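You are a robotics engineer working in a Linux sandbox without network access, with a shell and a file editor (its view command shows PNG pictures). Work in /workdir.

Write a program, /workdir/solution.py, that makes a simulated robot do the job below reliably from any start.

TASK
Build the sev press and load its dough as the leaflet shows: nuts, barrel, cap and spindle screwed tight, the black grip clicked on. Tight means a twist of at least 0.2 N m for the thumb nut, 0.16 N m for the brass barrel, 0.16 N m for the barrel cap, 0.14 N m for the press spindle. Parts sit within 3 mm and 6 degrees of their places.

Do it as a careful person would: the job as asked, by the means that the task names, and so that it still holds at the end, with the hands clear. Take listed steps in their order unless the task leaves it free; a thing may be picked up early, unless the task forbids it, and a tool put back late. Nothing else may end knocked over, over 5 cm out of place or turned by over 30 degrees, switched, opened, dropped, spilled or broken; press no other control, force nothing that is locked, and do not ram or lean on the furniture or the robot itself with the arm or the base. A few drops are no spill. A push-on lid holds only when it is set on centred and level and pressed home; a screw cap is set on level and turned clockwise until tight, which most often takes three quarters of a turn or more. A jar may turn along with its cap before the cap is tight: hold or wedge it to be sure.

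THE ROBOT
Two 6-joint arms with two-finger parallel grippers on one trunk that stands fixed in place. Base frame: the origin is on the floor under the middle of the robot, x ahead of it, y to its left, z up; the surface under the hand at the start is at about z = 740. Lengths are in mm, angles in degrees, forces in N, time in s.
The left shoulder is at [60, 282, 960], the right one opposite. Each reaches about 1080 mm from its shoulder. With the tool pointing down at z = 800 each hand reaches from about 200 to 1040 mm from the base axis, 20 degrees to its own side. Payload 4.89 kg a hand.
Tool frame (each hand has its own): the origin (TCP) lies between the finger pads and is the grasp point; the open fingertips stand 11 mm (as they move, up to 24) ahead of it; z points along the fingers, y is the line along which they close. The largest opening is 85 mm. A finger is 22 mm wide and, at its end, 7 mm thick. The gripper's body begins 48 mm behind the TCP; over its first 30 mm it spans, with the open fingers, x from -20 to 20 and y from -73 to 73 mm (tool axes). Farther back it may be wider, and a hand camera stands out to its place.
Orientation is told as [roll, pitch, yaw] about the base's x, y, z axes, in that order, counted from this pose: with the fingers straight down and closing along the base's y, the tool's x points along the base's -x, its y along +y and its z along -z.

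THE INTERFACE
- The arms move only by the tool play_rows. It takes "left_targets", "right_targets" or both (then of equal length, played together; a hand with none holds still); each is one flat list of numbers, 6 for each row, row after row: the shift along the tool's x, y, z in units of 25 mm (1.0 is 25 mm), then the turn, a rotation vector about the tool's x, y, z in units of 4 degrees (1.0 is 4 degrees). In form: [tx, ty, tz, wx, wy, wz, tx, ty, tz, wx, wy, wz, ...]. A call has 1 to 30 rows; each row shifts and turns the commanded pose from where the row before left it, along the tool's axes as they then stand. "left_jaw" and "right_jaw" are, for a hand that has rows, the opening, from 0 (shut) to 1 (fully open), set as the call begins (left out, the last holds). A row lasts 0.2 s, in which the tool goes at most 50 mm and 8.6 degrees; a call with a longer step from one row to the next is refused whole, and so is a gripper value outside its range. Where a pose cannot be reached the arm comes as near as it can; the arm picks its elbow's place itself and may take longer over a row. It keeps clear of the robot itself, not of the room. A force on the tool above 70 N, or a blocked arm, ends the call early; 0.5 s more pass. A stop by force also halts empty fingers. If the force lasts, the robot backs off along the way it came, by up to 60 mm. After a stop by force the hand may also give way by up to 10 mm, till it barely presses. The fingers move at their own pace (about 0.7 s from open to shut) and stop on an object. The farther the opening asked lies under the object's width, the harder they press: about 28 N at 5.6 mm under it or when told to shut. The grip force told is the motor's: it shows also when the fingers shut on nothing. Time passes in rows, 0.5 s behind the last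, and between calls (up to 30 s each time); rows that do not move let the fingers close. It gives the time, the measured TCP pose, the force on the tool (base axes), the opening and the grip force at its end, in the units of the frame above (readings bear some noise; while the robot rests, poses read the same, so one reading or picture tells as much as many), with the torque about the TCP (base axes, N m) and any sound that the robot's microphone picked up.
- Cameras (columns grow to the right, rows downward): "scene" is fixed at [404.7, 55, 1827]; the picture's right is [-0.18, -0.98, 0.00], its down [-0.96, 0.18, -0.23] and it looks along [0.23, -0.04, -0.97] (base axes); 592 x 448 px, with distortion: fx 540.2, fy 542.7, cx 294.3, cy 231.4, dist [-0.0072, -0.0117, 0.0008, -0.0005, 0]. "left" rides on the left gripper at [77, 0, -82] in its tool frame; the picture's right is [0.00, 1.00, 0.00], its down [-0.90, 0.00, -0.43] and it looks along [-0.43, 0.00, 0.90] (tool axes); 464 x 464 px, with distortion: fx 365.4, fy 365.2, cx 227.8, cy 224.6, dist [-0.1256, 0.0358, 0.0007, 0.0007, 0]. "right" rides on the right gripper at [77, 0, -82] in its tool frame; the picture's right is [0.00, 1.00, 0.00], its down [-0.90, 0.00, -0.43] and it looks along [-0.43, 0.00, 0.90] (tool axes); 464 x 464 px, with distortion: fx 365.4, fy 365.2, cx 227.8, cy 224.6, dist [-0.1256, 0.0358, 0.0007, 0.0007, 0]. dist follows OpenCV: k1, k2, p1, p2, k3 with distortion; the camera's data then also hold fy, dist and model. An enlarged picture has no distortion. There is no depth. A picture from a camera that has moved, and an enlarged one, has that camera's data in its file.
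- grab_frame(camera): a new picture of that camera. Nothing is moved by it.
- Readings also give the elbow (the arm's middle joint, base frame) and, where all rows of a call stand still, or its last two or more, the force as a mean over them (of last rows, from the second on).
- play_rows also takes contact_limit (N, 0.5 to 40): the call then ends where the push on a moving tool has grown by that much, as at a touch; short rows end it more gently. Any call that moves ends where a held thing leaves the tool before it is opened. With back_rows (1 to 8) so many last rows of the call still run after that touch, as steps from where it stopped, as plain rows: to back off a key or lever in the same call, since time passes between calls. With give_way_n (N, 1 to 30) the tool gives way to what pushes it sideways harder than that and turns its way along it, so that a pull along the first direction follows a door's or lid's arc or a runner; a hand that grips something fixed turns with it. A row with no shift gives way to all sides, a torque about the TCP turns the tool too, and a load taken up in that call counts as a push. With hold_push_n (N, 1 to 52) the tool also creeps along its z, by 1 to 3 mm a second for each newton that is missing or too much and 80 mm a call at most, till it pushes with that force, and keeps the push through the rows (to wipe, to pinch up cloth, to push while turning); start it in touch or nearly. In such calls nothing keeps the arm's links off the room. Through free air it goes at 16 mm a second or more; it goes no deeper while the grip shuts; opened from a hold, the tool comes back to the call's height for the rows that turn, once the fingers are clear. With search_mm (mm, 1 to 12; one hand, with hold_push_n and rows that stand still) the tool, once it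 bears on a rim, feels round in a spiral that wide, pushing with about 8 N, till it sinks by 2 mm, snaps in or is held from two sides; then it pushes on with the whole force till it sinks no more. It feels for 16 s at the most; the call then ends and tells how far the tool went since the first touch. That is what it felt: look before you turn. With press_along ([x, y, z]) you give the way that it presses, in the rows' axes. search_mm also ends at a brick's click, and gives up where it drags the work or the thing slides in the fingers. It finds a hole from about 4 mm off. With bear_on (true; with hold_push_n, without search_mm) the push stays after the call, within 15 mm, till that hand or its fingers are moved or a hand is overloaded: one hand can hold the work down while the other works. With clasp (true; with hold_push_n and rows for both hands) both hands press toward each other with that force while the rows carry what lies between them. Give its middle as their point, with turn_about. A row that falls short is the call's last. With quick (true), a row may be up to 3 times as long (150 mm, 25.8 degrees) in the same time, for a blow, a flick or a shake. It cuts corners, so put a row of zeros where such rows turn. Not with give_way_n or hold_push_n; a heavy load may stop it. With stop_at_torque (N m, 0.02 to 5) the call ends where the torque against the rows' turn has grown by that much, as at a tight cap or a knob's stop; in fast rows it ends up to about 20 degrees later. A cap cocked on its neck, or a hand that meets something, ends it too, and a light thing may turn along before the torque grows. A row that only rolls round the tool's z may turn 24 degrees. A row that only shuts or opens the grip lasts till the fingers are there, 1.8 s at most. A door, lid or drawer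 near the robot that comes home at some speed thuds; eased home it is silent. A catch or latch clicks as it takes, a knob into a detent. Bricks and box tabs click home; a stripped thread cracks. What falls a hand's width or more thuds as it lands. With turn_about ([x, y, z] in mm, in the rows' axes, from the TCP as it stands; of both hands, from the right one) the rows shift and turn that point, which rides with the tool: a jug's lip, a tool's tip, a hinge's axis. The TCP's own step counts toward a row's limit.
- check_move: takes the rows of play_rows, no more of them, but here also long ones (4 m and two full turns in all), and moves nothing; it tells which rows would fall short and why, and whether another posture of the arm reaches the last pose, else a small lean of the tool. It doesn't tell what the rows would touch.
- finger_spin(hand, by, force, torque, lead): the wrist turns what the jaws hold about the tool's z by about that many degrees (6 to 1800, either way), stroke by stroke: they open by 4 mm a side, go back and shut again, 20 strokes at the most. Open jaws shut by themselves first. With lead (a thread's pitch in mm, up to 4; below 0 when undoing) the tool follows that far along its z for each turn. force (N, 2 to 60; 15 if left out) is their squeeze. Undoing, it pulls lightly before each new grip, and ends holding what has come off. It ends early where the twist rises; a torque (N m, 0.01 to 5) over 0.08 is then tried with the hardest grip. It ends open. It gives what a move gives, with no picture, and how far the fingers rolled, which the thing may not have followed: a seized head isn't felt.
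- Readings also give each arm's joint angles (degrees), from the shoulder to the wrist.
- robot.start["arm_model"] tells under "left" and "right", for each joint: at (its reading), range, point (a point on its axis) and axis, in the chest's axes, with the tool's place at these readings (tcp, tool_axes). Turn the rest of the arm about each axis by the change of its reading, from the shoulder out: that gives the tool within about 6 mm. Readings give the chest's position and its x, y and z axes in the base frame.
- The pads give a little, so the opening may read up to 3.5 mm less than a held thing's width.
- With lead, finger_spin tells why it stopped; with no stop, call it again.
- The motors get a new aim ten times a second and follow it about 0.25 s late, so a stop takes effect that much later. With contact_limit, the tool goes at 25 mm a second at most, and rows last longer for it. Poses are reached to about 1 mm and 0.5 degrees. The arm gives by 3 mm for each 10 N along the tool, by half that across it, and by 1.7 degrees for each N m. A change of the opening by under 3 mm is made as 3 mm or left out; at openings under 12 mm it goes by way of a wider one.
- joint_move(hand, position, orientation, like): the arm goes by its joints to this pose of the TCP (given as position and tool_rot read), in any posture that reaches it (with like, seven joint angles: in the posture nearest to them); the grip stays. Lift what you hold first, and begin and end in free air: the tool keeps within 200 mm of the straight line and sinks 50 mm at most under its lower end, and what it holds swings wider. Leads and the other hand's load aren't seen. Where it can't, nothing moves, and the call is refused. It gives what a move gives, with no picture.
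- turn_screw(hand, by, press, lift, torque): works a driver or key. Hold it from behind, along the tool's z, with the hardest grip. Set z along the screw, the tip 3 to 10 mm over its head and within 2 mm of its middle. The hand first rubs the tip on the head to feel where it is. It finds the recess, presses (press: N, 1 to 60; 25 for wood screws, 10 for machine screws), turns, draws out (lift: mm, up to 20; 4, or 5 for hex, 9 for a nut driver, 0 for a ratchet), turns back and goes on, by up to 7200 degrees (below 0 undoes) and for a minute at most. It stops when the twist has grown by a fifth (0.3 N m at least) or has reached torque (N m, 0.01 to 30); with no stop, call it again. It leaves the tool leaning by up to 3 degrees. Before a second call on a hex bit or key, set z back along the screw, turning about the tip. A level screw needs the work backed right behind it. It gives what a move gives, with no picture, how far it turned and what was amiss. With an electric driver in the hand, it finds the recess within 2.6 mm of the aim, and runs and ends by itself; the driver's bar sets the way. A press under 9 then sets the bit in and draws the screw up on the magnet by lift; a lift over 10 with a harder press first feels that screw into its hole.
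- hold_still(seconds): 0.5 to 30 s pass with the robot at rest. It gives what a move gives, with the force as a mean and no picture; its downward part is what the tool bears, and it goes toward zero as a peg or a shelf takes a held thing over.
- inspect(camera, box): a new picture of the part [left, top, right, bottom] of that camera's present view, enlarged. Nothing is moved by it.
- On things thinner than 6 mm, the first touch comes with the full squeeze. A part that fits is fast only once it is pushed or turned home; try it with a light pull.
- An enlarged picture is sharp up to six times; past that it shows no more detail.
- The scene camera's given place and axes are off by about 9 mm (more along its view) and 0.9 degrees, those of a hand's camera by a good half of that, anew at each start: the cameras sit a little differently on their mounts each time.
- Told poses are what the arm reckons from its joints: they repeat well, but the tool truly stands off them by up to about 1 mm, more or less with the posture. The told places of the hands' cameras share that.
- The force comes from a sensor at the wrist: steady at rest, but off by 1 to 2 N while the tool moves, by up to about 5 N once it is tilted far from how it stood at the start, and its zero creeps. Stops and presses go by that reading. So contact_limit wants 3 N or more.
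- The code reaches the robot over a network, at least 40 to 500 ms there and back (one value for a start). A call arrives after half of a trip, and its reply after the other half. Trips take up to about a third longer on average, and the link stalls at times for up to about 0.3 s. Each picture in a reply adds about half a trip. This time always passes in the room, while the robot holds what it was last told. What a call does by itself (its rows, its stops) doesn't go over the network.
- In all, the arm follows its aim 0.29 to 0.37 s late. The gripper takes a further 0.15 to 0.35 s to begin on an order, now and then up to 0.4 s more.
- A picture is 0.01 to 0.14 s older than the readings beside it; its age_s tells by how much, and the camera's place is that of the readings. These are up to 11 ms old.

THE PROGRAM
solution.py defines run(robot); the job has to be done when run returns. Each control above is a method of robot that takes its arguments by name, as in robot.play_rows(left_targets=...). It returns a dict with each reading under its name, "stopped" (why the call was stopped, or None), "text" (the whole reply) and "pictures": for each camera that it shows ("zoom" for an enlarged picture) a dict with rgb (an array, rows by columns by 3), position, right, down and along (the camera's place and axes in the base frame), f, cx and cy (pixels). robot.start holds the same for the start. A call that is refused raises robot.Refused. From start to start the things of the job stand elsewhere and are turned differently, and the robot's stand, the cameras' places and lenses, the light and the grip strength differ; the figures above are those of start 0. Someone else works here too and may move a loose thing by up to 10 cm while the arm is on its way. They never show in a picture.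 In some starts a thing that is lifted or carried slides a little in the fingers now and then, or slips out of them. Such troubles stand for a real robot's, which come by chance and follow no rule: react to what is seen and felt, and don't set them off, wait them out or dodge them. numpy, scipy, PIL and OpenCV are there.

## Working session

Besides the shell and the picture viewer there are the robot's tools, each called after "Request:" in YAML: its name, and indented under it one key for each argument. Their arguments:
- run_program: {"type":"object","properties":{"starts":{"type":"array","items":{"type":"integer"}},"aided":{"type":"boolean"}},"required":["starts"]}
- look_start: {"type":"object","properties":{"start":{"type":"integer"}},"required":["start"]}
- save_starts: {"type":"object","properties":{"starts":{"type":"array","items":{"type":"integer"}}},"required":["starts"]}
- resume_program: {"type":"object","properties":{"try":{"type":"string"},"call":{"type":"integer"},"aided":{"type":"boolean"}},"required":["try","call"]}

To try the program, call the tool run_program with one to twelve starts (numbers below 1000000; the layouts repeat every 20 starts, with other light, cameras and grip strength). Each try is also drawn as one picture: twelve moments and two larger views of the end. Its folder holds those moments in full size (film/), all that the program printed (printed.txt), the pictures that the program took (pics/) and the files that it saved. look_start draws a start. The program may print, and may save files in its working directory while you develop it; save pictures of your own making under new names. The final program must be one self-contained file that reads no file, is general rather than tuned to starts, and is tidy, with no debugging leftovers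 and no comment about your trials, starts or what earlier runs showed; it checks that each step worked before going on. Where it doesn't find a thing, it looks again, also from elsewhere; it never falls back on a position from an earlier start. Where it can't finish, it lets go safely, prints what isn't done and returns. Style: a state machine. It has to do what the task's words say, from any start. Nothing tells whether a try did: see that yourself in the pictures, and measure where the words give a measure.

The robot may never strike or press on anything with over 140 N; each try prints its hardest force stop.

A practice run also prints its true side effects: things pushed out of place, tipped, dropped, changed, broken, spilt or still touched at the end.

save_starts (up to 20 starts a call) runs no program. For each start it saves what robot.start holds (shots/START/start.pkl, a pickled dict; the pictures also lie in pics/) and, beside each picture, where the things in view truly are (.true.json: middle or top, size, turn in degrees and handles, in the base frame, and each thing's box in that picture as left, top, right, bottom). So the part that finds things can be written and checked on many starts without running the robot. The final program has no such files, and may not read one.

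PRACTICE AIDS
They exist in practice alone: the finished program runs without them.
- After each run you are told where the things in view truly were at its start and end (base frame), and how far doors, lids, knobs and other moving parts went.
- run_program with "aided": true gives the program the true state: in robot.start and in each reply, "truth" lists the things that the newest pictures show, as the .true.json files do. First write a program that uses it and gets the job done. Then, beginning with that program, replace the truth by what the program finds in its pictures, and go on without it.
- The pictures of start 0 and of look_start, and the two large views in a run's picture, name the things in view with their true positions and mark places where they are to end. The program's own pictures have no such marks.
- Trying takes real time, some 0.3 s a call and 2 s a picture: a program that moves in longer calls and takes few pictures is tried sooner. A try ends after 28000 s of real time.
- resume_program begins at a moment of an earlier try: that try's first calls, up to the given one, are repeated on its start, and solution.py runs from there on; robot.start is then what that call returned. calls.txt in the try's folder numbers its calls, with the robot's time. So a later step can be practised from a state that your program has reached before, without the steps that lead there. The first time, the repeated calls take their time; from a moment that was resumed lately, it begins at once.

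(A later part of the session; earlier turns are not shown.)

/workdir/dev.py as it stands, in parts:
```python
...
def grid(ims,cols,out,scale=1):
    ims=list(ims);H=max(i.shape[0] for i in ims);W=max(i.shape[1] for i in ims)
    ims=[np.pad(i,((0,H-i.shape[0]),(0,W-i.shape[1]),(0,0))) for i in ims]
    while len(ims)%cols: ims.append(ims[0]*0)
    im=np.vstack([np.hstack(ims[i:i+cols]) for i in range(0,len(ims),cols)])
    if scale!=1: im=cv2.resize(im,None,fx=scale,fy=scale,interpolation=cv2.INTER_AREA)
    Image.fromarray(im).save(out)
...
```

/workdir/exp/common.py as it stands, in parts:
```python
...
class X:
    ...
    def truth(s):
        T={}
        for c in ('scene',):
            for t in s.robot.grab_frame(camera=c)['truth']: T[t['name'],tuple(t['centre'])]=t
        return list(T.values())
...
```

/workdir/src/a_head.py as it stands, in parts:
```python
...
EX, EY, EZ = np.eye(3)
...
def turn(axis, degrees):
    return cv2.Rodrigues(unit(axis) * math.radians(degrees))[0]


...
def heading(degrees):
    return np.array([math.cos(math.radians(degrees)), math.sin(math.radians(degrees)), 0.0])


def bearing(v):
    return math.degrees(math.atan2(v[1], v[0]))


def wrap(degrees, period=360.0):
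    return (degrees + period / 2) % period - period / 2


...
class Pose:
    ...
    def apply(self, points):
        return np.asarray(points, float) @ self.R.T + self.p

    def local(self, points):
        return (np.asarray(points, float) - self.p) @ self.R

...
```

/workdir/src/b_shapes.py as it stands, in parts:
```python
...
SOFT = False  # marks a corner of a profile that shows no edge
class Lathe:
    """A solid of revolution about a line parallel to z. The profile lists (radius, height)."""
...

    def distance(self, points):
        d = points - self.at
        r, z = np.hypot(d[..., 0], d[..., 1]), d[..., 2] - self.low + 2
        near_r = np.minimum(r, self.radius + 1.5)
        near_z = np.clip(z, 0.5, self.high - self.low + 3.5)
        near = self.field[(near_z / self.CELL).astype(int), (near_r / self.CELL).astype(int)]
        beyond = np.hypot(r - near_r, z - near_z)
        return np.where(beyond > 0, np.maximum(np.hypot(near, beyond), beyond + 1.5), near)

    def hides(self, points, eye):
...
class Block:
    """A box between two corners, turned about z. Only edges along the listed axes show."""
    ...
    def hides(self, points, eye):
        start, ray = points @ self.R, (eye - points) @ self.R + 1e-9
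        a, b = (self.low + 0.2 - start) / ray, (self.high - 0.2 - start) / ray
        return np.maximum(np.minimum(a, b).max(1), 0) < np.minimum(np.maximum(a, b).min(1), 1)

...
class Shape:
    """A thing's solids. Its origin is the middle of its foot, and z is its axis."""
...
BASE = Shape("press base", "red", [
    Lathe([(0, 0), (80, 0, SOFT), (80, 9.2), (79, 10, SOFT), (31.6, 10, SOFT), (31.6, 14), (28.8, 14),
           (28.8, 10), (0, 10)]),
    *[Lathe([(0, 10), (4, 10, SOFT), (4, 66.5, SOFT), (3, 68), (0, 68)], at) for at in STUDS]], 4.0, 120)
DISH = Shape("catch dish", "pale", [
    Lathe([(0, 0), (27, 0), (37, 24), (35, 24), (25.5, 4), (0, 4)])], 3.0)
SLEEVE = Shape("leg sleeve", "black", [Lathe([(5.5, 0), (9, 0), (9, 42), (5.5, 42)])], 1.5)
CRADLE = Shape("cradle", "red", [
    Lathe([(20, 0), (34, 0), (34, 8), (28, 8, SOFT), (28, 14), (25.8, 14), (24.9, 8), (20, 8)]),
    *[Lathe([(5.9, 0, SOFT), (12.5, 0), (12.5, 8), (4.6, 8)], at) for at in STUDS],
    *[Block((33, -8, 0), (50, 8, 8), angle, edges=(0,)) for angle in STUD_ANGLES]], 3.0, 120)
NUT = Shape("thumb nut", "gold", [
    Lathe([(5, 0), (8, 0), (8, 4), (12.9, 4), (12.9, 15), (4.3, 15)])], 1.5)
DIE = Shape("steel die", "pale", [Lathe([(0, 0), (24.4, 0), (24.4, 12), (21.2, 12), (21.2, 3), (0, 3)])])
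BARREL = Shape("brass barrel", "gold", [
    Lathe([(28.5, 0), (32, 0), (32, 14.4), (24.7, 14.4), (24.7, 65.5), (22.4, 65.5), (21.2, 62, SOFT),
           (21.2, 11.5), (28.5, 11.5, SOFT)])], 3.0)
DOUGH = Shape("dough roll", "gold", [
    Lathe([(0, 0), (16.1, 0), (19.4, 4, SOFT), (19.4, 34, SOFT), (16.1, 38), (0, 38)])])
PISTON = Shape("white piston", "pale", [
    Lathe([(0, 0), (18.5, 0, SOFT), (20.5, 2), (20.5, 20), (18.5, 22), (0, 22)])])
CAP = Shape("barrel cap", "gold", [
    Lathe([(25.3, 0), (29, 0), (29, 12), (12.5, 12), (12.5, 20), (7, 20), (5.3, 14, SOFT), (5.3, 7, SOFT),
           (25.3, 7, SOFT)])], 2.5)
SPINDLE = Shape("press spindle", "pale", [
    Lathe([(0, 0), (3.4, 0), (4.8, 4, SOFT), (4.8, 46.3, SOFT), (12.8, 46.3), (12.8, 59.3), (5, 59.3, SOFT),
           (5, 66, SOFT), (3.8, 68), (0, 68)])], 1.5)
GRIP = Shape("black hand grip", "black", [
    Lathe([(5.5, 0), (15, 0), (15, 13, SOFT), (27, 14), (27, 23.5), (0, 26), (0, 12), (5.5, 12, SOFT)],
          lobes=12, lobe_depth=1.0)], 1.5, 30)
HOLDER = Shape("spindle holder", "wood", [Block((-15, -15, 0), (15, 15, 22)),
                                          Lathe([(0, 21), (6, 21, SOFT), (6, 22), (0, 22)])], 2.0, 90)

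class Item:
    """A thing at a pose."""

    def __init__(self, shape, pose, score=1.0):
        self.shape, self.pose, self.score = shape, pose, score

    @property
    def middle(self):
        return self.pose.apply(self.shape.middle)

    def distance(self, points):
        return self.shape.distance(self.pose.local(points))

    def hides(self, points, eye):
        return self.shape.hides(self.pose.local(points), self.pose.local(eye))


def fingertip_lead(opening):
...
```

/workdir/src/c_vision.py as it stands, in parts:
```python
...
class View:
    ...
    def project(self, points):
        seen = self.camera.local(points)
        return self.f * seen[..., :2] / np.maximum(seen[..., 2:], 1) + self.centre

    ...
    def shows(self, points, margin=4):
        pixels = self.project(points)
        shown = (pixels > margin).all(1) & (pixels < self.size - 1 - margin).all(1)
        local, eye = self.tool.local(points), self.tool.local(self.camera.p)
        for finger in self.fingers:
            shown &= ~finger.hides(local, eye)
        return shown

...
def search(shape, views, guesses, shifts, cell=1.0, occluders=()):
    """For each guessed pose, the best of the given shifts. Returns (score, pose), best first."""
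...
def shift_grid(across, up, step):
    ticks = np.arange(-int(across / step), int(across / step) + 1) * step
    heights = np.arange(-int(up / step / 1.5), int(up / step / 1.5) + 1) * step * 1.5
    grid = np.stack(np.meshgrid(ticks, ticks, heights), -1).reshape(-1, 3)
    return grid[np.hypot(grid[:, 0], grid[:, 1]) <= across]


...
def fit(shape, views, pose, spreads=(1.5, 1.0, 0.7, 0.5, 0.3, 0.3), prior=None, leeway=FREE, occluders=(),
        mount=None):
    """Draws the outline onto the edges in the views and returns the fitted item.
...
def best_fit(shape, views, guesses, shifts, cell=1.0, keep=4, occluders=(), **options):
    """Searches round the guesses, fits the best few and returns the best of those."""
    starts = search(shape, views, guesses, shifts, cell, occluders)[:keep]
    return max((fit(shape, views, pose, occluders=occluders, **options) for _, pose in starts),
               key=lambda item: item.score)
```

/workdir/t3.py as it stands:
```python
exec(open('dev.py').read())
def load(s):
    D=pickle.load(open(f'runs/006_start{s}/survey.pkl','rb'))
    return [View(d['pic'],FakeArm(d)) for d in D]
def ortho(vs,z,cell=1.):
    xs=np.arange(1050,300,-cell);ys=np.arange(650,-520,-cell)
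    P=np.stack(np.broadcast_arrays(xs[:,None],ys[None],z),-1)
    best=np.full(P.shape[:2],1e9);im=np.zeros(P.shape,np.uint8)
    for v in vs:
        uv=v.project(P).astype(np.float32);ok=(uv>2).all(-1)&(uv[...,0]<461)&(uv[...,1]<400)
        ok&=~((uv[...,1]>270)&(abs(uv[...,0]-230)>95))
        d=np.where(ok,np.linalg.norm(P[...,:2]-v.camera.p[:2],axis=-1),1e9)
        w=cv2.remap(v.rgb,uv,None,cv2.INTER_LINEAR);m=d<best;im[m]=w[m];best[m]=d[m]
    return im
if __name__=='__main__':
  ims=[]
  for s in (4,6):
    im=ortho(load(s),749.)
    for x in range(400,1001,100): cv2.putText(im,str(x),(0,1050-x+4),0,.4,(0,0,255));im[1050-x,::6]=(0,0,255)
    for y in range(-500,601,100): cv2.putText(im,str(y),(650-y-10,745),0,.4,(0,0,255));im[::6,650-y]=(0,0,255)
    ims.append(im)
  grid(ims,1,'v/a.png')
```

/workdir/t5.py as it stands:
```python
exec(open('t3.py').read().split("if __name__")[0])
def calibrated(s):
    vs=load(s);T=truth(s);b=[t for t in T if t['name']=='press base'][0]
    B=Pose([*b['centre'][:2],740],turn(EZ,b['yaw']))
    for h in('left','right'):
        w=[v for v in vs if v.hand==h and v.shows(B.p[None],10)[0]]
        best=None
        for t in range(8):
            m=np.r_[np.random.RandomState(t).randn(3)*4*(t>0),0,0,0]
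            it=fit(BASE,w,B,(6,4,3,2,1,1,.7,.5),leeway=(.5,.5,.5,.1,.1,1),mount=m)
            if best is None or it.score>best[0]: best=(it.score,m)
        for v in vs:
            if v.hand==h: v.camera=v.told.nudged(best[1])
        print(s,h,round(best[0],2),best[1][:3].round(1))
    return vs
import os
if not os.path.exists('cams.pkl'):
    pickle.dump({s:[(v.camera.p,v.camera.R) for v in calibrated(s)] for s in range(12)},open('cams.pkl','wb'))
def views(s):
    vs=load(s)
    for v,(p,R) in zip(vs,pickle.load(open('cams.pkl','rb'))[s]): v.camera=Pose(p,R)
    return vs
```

View /workdir/v/a.png

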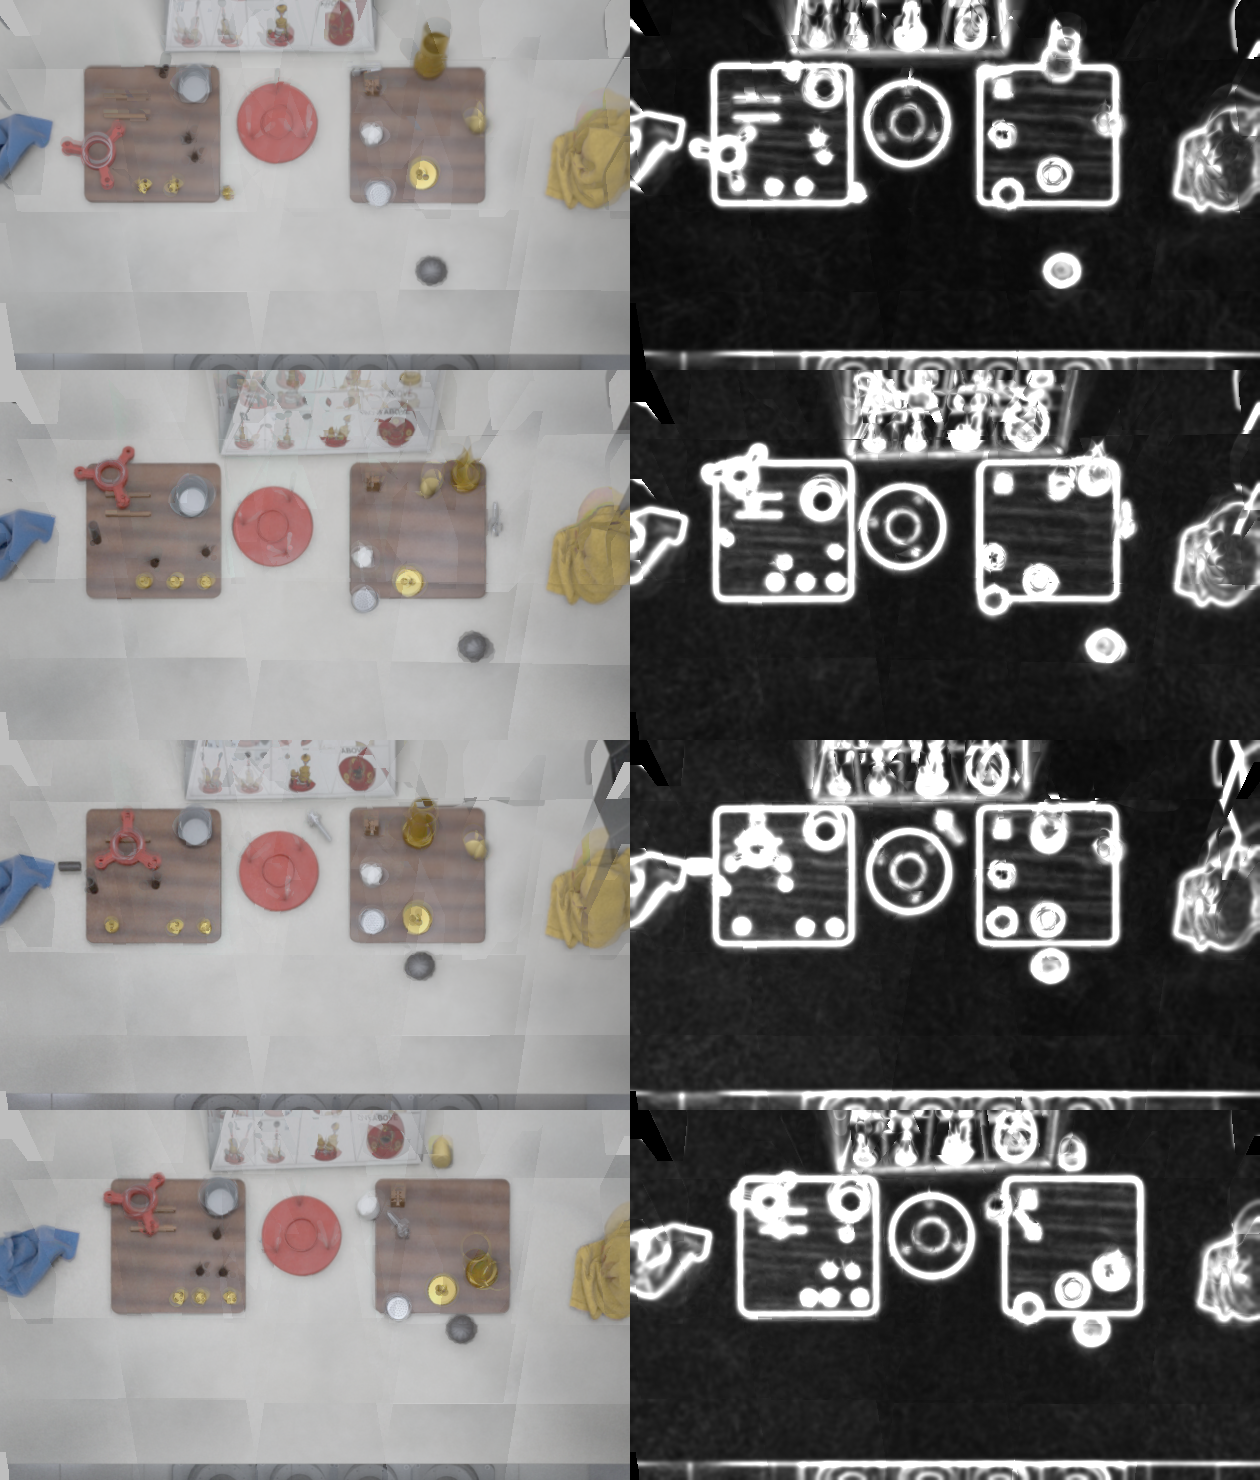

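```bash
cd /workdir && python3 - <<'E'
import re
s=open('src/b_shapes.py').read()
a=s.index('HOLDER = ');b=s.index('class Item')
s=s[:a]+'''BOARD = Shape("board", "wood", [Block((-135, -135, 0), (135, 135, 9), edges=(0, 1))], 6.0, 90)
HOLDER = Shape("spindle holder", "wood", [Block((76, 76, 9), (104, 104, 29))])
RAILS = Shape("cradle rails", "wood", [Block((x - 4, 5, 9), (x + 4, 95, 17)) for x in (32, 68)])
LEAFLET = Shape("leaflet", "pale", [Block((0, -220, 0), (2, 220, 320))], 8.0)


'''+s[b:]
s=s.replace('''    Lathe([(0, 0), (80, 0, SOFT), (80, 9.2), (79, 10, SOFT), (31.6, 10, SOFT), (31.6, 14), (28.8, 14),
           (28.8, 10), (0, 10)]),
    *[Lathe([(0, 10), (4, 10, SOFT)''','''    Lathe([(0, 0), (80, 0, SOFT), (80, 9.2), (79, 10, SOFT), (31.6, 10, SOFT), (31.6, 14), (28.8, 14),
           (28.8, 10), (0, 10)]),
    *[Lathe([(0, 10), (4, 10, SOFT)''')
open('src/b_shapes.py','w').write(s)
E
cat > src/e_survey.py <<'E'


# ---------------------------------------------------------------- finding things

TABLE_HEIGHT = 740.0


def attitudes(shape):
    """The ways a loose thing may rest, in groups from the likeliest to the rarest."""
    if shape.period:
        step = 6 if shape.reach > 50 else 10
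        return [[turn(EZ, yaw) for yaw in range(0, shape.period, step)]]

    def leaning(tilts, step):
        return [turn(EZ, yaw) @ turn(EY, tilt) for tilt in tilts for yaw in range(0, 360, step)]

    if shape is SPINDLE:
        return [[np.eye(3)] + leaning((76, 90), 10)]
    return [[np.eye(3), turn(EY, 180)], leaning((20,), 45) + leaning((90,), 15), leaning((45, 160), 30)]


def wobbles(pose, shape, tilt):
    """The pose, and the pose leaning by that much to each side about the thing's middle."""
    middle = pose.apply(shape.middle)
    turns = [np.eye(3)] + [turn(heading(side), tilt) for side in range(0, 360, 60)]
    return [Pose(middle - R @ pose.R @ shape.middle, R @ pose.R) for R in turns]


def identify(shape, views, spot, radius, floor, convincing, occluders=(), cell=1.3):
    """The pose of a thing that rests near the spot, its lowest point near the floor's height."""
    best = Item(shape, Pose(spot), 0.0)
    for group in attitudes(shape):
        guesses = []
        for R in group:
            middle = R @ shape.middle
            guesses.append(Pose([spot[0] - middle[0], spot[1] - middle[1], floor - (shape.cloud @ R[2]).min()], R))
        found = search(shape, views, guesses, shift_grid(radius, 9, cell), cell, occluders)[:3]
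        guesses = [guess for _, pose in found for guess in wobbles(pose, shape, 9)]
        for start in [found[0]] + search(shape, views, guesses, shift_grid(6, 6, cell), cell, occluders)[:3]:
            item = fit(shape, views, start[1], (2, 1.5, 1, 0.7, 0.5, 0.3), occluders=occluders)
            if item.score > best.score and item.lowest > TABLE_HEIGHT - 6:
                best = item
        if best.score > convincing:
            break
    return best


class TopView:
    """The table seen from straight above, put together from several views. Bare table has colour 1."""
    CELL = 2.0

    def __init__(self, views, occluders=()):
        self.views = views
        xs, ys = np.arange(290, 1010, self.CELL), np.arange(-600, 720, self.CELL)
        self.points = np.stack(np.broadcast_arrays(xs[:, None], ys, TABLE_HEIGHT + 10), -1)
        layers = np.ma.masked_all((len(views), *self.points.shape), np.float32)
        for layer, view in zip(layers, views):
            pixels = view.project(self.points)
            shown = ((pixels > 0) & (pixels < view.size)).all(-1)
            shown[shown] = view.shows(self.points[shown])
            shown = cv2.erode(shown.astype(np.uint8), np.ones((11, 11))) > 0
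            for item in occluders:
                shown[shown] = ~item.hides(self.points[shown], view.camera.p)
            colours = cv2.remap(view.image, pixels.astype(np.float32), None, cv2.INTER_LINEAR)[shown]
            low, high = np.percentile(colours.sum(1), (55, 90))
            layer[shown] = colours / np.median(colours[(colours.sum(1) >= low) & (colours.sum(1) <= high)], axis=0)
        self.colours = np.ma.median(layers, axis=0).filled(1).astype(np.float32)
        self.free = np.ones(self.points.shape[:2], bool)
        red, green, blue = np.moveaxis(self.colours, -1, 0)
        self.light = self.colours.mean(-1)
        self.maps = {"gold": np.clip((green - blue - 0.07) / 0.12, 0, 1),
                     "red": np.clip((red - green - 0.17) / 0.1, 0, 1) * (green - blue < 0.1),
                     "blue": np.clip((blue - red - 0.15) / 0.1, 0, 1)}
        self.plain = 1 - np.max(list(self.maps.values()), axis=0)
        self.maps["wood"] = np.clip((0.88 - self.light) / 0.1, 0, 1) * (red > blue) * (red - green < 0.25)

    def views_of(self, point, count=4):
        """The views that show that point best, all from one hand if there are enough."""
        shown = [view for view in self.views if view.shows(np.array([point]), 20)[0]]
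        return sorted(shown, key=lambda view: np.linalg.norm(view.camera.p - point))[:count]

    def peaks(self, colour, radius, count):
        """The middles of the patches that most look like a disc of that colour."""
        ticks = np.arange(-int((radius + 14) / self.CELL), int((radius + 14) / self.CELL) + 1) * self.CELL
        r = np.hypot(ticks[:, None], ticks)
        disc, ring = r < radius, (r > radius + 6) & (r < radius + 14)
        kernel = (disc / disc.sum() - 0.8 * ring / ring.sum()).astype(np.float32)
        response = cv2.filter2D((self.maps[colour] * self.free).astype(np.float32), -1, kernel)
        for _ in range(count):
            best = np.unravel_index(response.argmax(), response.shape)
            if response[best] < 0.08:
                return
            yield self.points[best]
            response[np.linalg.norm(self.points - self.points[best], axis=-1) < radius + 12] = 0

    def footprint(self, item, margin=0.0):
        outline = (item.pose.apply(item.shape.cloud)[:, :2] - self.points[0, 0, :2]) / self.CELL
        mask = np.zeros(self.free.shape, np.uint8)
        cv2.fillConvexPoly(mask, cv2.convexHull(np.round(outline[:, ::-1]).astype(np.int32)), 1)
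        if margin < 0:
            return cv2.distanceTransform(mask, cv2.DIST_L2, 3) * self.CELL > -margin
        return cv2.distanceTransform(1 - mask, cv2.DIST_L2, 3) * self.CELL <= margin

    def find_base(self):
        spots = list(self.peaks("red", 78, 1))
        views = self.views_of(spots[0]) if spots else []
        if not views:
            return None
        guesses = [Pose([*spots[0][:2], TABLE_HEIGHT], R) for R in attitudes(BASE)[0]]
        return best_fit(BASE, views[:1], guesses, shift_grid(14, 15, 1.5), 1.5, leeway=(20, 20, 8, 1, 1, 30))

    def find_furniture(self):
        """The boards with what is fixed on them, and the leaflet behind them."""
        boards, fittings = [], []
        for spot in self.peaks("wood", 140, 2):
            views = self.views_of(spot)
            guesses = [Pose([*spot[:2], TABLE_HEIGHT], turn(EZ, yaw)) for yaw in range(-45, 45, 5)]
            board = best_fit(BOARD, views, guesses, shift_grid(40, 0, 2), 2.5, 2, spreads=(4, 3, 2, 1, 1),
                             leeway=(20, 20, 0.1, 0.05, 0.05, 30))
            if board.score > 0.25:
                boards.append(board)
                options = [(*search(shape, views, [board.pose @ Pose(R=turn(EZ, yaw))], shift_grid(3, 0, 1))[0], shape)
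                           for shape in (HOLDER, RAILS) for yaw in range(0, 360, 90)]
                _, pose, shape = max(options, key=lambda option: option[0])
                fittings.append(Item(shape, pose))
        if not boards:
            return []
        foot = np.mean([board.pose.p for board in boards], axis=0) + 158 * EX
        guesses = [Pose(foot, turn(EZ, yaw) @ turn(EY, 30)) for yaw in range(-8, 9, 2)]
        views = self.views_of(foot + 150 * EY, 2) + self.views_of(foot - 150 * EY, 2)
        leaflet = search(LEAFLET, views, guesses, shift_grid(24, 0, 2), 2.0, boards)[0][1]
        return boards + fittings + [Item(LEAFLET, leaflet)]

    def set_aside(self, furniture):
        """Takes the furniture out of the picture and marks what is paler or darker than its ground."""
        on_board, edges = np.zeros_like(self.free), np.zeros_like(self.free)
        for item in furniture:
            if item.shape is BOARD:
                on_board |= self.footprint(item)
                edges |= self.footprint(item, 4) & ~self.footprint(item, -4)
            elif item.shape is LEAFLET:
                self.free &= ~self.footprint(item, 3)
        wood = np.median(self.light[on_board]) if on_board.any() else 1.0
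        level = np.where(on_board, wood, 1.0)
        ground = level * cv2.medianBlur(np.clip(self.light / level * 128, 0, 255).astype(np.uint8), 51) / 128
        plain = self.plain * ~edges
        self.maps["black"] = np.clip((0.85 - self.light / ground) / 0.15, 0, 1) * plain
        self.maps["pale"] = np.clip((abs(self.light - ground) - 0.03) / 0.07, 0, 1) * (self.light > 0.72) * plain
        self.maps["pale"] *= self.colours[..., 0] - self.colours[..., 1] < 0.09

    def find_cloths(self):
        coloured = (np.maximum(self.maps["gold"], self.maps["blue"]) * self.free > 0.5).astype(np.uint8)
        _, labels, sizes, _ = cv2.connectedComponentsWithStats(cv2.morphologyEx(coloured, cv2.MORPH_OPEN,
                                                                                np.ones((3, 3))))
        cloths = (labels > 0) & (sizes[labels, cv2.CC_STAT_AREA] * self.CELL ** 2 > 9000)
        self.free &= ~cloths
        return Heaps(self, cloths)

    def find_parts(self, shapes):
        """Finds the listed loose parts, the most telling ones first."""
        found = []
        for shape in sorted(shapes, key=lambda shape: (shape is SPINDLE, -shape.solids[0].radius)):
            best = Item(shape, Pose(), 0.0)
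            for spot in self.peaks(shape.colour, min(shape.solids[0].radius, 34), 5):
                views, near = self.views_of(spot), [item for item in found if item.gap(spot) < 60]
                item = identify(shape, views, spot, 8 + 0.5 * shape.reach, TABLE_HEIGHT + 7, 0.6, near)
                if item.score > best.score and all(other.distance(item.middle) > 3 for other in near):
                    best = item
                if best.score > 0.6:
                    break
            if best.score > 0.3:
                found.append(best)
                self.free &= ~(self.footprint(best, 3) & (self.maps[shape.colour] > 0))
        return found


class Heaps:
    """Soft things that lie about on the table, as an obstacle."""
    HEIGHT = 40.0
    shape = None

    def __init__(self, top_view, mask):
        self.corner, self.cell = top_view.points[0, 0, :2], top_view.CELL
        self.field = np.minimum(cv2.distanceTransform((~mask).astype(np.uint8), cv2.DIST_L2, 3), 1e3) * self.cell

    def distance(self, points):
        cells = np.clip(((points[..., :2] - self.corner) / self.cell).astype(int), 0, np.array(self.field.shape) - 1)
        return np.maximum(self.field[cells[..., 0], cells[..., 1]], points[..., 2] - TABLE_HEIGHT - self.HEIGHT)
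E
python3 - <<'E'
s=open('/workdir/src/b_shapes.py').read()
s=s.replace('''    def distance(self, points):
        return self.shape.distance(self.pose.local(points))
''','''    @property
    def lowest(self):
        return self.pose.apply(self.shape.cloud)[:, 2].min()

    def gap(self, point):
        """The least that the distance to that point can be."""
        return np.linalg.norm(self.middle - point) - self.shape.reach

    def distance(self, points):
        return self.shape.distance(self.pose.local(points))
''')
open('/workdir/src/b_shapes.py','w').write(s)
E
cat > t7.py <<'E'
exec(open('t5.py').read())
import sys
LOOSE=[DISH,SLEEVE,SLEEVE,SLEEVE,CRADLE,NUT,NUT,NUT,DIE,BARREL,DOUGH,PISTON,CAP,SPINDLE,GRIP]
def true_middle(t):
    c=np.array(t['centre'])
    return c-turn(EZ,t['yaw'])@[0,15,0] if 'cradle' in t['name'] else c
def report(s,parts,brief=True):
    out=[]
    for t in truth(s):
        sh=NAMES.get(t['name'])
        if sh in(None,BASE): continue
        c=[p for p in parts if p.shape is sh]
        if not c: out.append(f'{sh.name} MISSING');continue
        p=min(c,key=lambda p:np.linalg.norm(p.middle-true_middle(t)));e=np.linalg.norm(p.middle-true_middle(t))
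        dt=min(abs(p.pose.tilt-t['tilt']),abs(180-p.pose.tilt-t['tilt']) if sh in(SLEEVE,DOUGH,PISTON) else 999)
        out.append(f"{sh.name.split()[-1]} {p.score:.2f}"+(f" [e{e:.0f} t{p.pose.tilt:.0f}/{t['tilt']}]" if e>5 or dt>6 else ''))
    print('   ',' '.join(out))
if __name__=='__main__':
  ims=[]
  for s in map(int,sys.argv[1:]):
    vs=views(s);t=time.time()
    tv=TopView(vs);t1=time.time();base=tv.find_base();F=tv.find_furniture();tv.set_aside(F);H=tv.find_cloths();tv.free&=~tv.footprint(base,3);t2=time.time()
    im=(np.clip(tv.colours*150,0,255)).astype(np.uint8);im[~tv.free]//=2
    im2=np.dstack([tv.maps['pale'],np.maximum(tv.maps['gold'],tv.maps['red']*.5),tv.maps['black']])*255*tv.free[...,None]
    parts=tv.find_parts(LOOSE)
    b=[t for t in truth(s) if t['name']=='press base'][0]
    print(s,'t',round(t1-t,1),round(t2-t1,1),round(time.time()-t2,1),'base',round(base.score,2),(base.middle-b['centre']).round(),round(wrap(bearing(base.pose.R[:,0])-b['yaw'],120)),[(f.shape.name[-5:],f.pose.p[:2].round().tolist(),round(bearing(f.pose.R[:,0])),round(f.score,2)) for f in F])
    report(s,parts)
    for p in parts+F:
        for c in cv2.findContours(tv.footprint(p).astype(np.uint8),0,1)[0]: cv2.polylines(im,[c],1,(0,255,0))
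    ims+=[im[::-1,::-1],im2.astype(np.uint8)[::-1,::-1]]
  grid(ims,2,'v/a.png')
E
python3 t7.py 1 3 6 10
```

```text
1 t 2.3 1.3 21.0 base 0.69 [ 1.  1. -1.] -1 [('board', [730.0, 397.0], 0, np.float64(0.6)), ('board', [730.0, -135.0], 0, np.float64(0.67)), ('rails', [731.0, 397.0], 0, 1.0), ('older', [731.0, -134.0], 0, 1.0), ('aflet', [898.0, 151.0], 0, 1.0)]
    dish 0.64 [e6 t1/0] sleeve 0.65 [e6 t1/0] sleeve 0.66 [e7 t178/0] sleeve 0.66 [e136 t178/0] cradle 0.69 [e7 t1/0] die 0.77 [e6 t179/0] roll 0.52 [e8 t175/0] piston 0.85 [e6 t178/0] nut 0.48 [e3 t13/90] nut 0.75 [e5 t3/0] nut 0.77 [e7 t2/0] barrel 0.60 cap 0.64 spindle 0.63 [e564 t84/80] grip 0.70/workdir/src/e_survey.py:102: RuntimeWarning: overflow encountered in multiply
  return cv2.distanceTransform(1 - mask, cv2.DIST_L2, 3) * self.CELL <= margin
Traceback (most recent call last):
  File "/workdir/t7.py", line 25, in <module>
    parts=tv.find_parts(LOOSE)
  File "/workdir/src/e_survey.py", line 166, in find_parts
    item = identify(shape, views, spot, 8 + 0.5 * shape.reach, TABLE_HEIGHT + 7, 0.6, near)
  File "/workdir/src/e_survey.py", line 37, in identify
    found = search(shape, views, guesses, shift_grid(radius, 9, cell), cell, occluders)[:3]
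            ~~~~~~^^^^^^^^^^^^^^^^^^^^^^^^^^^^^^^^^^^^^^^^^^^^^^^^^^^^^^^^^^^^^^^^^^^^^
  File "/workdir/src/c_vision.py", line 106, in search
    results.append((total[best] / count, guess.moved(shifts[best])))
                    ~~~~~^^^^^^
TypeError: 'int' object is not subscriptable
```

```bash
cd /workdir && python3 - <<'E'
from PIL import Image
a=Image.open('runs/004_start9/pics/031_right.png').convert('RGB');b=Image.open('runs/004_start9/pics/032_zoom.png').convert('RGB')
c=Image.open('runs/011_start4/film/05_256s.png').convert('RGB');d=Image.open('runs/011_start4/film/09_382s.png').convert('RGB')
print(a.size,b.size,c.size)
W=Image.new('RGB',(c.size[0]*2,c.size[1]+b.size[1]));W.paste(c,(0,0));W.paste(d,(c.size[0],0));W.paste(a,(0,c.size[1]));W.paste(b,(470,c.size[1]));W.save('v/a.png')
E
cat runs/004_start9/printed.txt | tail -5 | cut -c1-200; tail -12 runs/004_start9/solution.py
```

```text
(464, 464) (464, 464) (640, 400)
right_elbow: [159.1, -373.1, 1370.9]
chest position: [-0.1, -0.0, 959.9]
chest axes: [[1.0, 0.0, 0.0], [0.0, 1.0, 0.0], [0.0, 0.0, 1.0]] dict_keys(['stopped', 'text', 't', 'left_position', 'left_tool_rot', 'left_ft_force', 'left_ft_torque', 'left_gripper_width', 'left_grip
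every row is in reach dict_keys(['stopped', 'text', 'every row is in reach', 'truth', 'pictures']) 0.2613871097564697
right hand would fall short: row 1 (row 1: joint 6 at its end (1 is at the shoulder); short by 1.0 mm and 13.0 degrees; another posture of the arm reaches the last pose) dict_keys(['stopped', 'text', 
        b.go('right',[450,-50,775],rpy(0,0,0),jaw=w); b.say('right','up')
        r=b.go('right',[450,-50,745],rpy(0,0,0),contact_limit=4,step=2)
        b.say('right',f'touch {w}')
        r=b.take(robot.hold_still(seconds=0.5)); b.say('right',f'still {w}')
        print(time.time()-t)
    print(r['text'])
    b.go('right',[450,-50,850],rpy(0,0,0),jaw=85)
    t=time.time(); r=robot.grab_frame(camera='right'); print(r['text'],r.keys(),time.time()-t)
    t=time.time(); r=robot.inspect(camera='right',box=[100,100,300,300]); print(r['text'],r.keys(),time.time()-t)
    t=time.time(); r=robot.joint_move(hand='right',position=[500,-100,900],orientation=[0,0,90]); print(r['text'],r.keys(),time.time()-t)
    t=time.time(); r=robot.check_move(right_targets=[0,0,0,0,0,30]); print(r['text'],r.keys(),time.time()-t)
    t=time.time(); r=robot.check_move(right_targets=[0,0,0,0,0,-30]); print(r['text'],r.keys(),time.time()-t)
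```

View /workdir/runs/011_start4/film/05_256s.png

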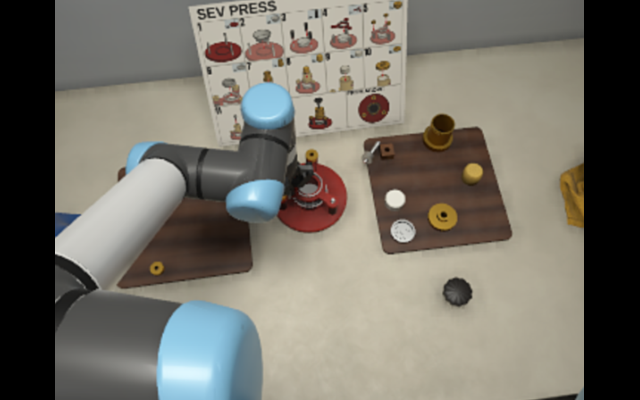

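```bash
cd /workdir && python3 - <<'E'
from PIL import Image
import glob
fs=sorted(glob.glob('runs/007_start9/film/*'));print(fs)
W=Image.new('RGB',(1500,800))
for k,(i,box) in enumerate([(3,(150,0,320,260)),(9,(230,40,400,300)),(6,(80,0,250,260))]):
    W.paste(Image.open(fs[i]).convert('RGB').crop(box).resize((500,765),Image.LANCZOS),(500*k,0))
W.save('v/a.png')
E
```

```text
['runs/007_start9/film/00_0s.png', 'runs/007_start9/film/01_17s.png', 'runs/007_start9/film/02_40s.png', 'runs/007_start9/film/03_60s.png', 'runs/007_start9/film/04_83s.png', 'runs/007_start9/film/05_101s.png', 'runs/007_start9/film/06_143s.png', 'runs/007_start9/film/07_221s.png', 'runs/007_start9/film/08_253s.png', 'runs/007_start9/film/09_301s.png', 'runs/007_start9/film/10_348s.png', 'runs/007_start9/film/11_356s.png']
```

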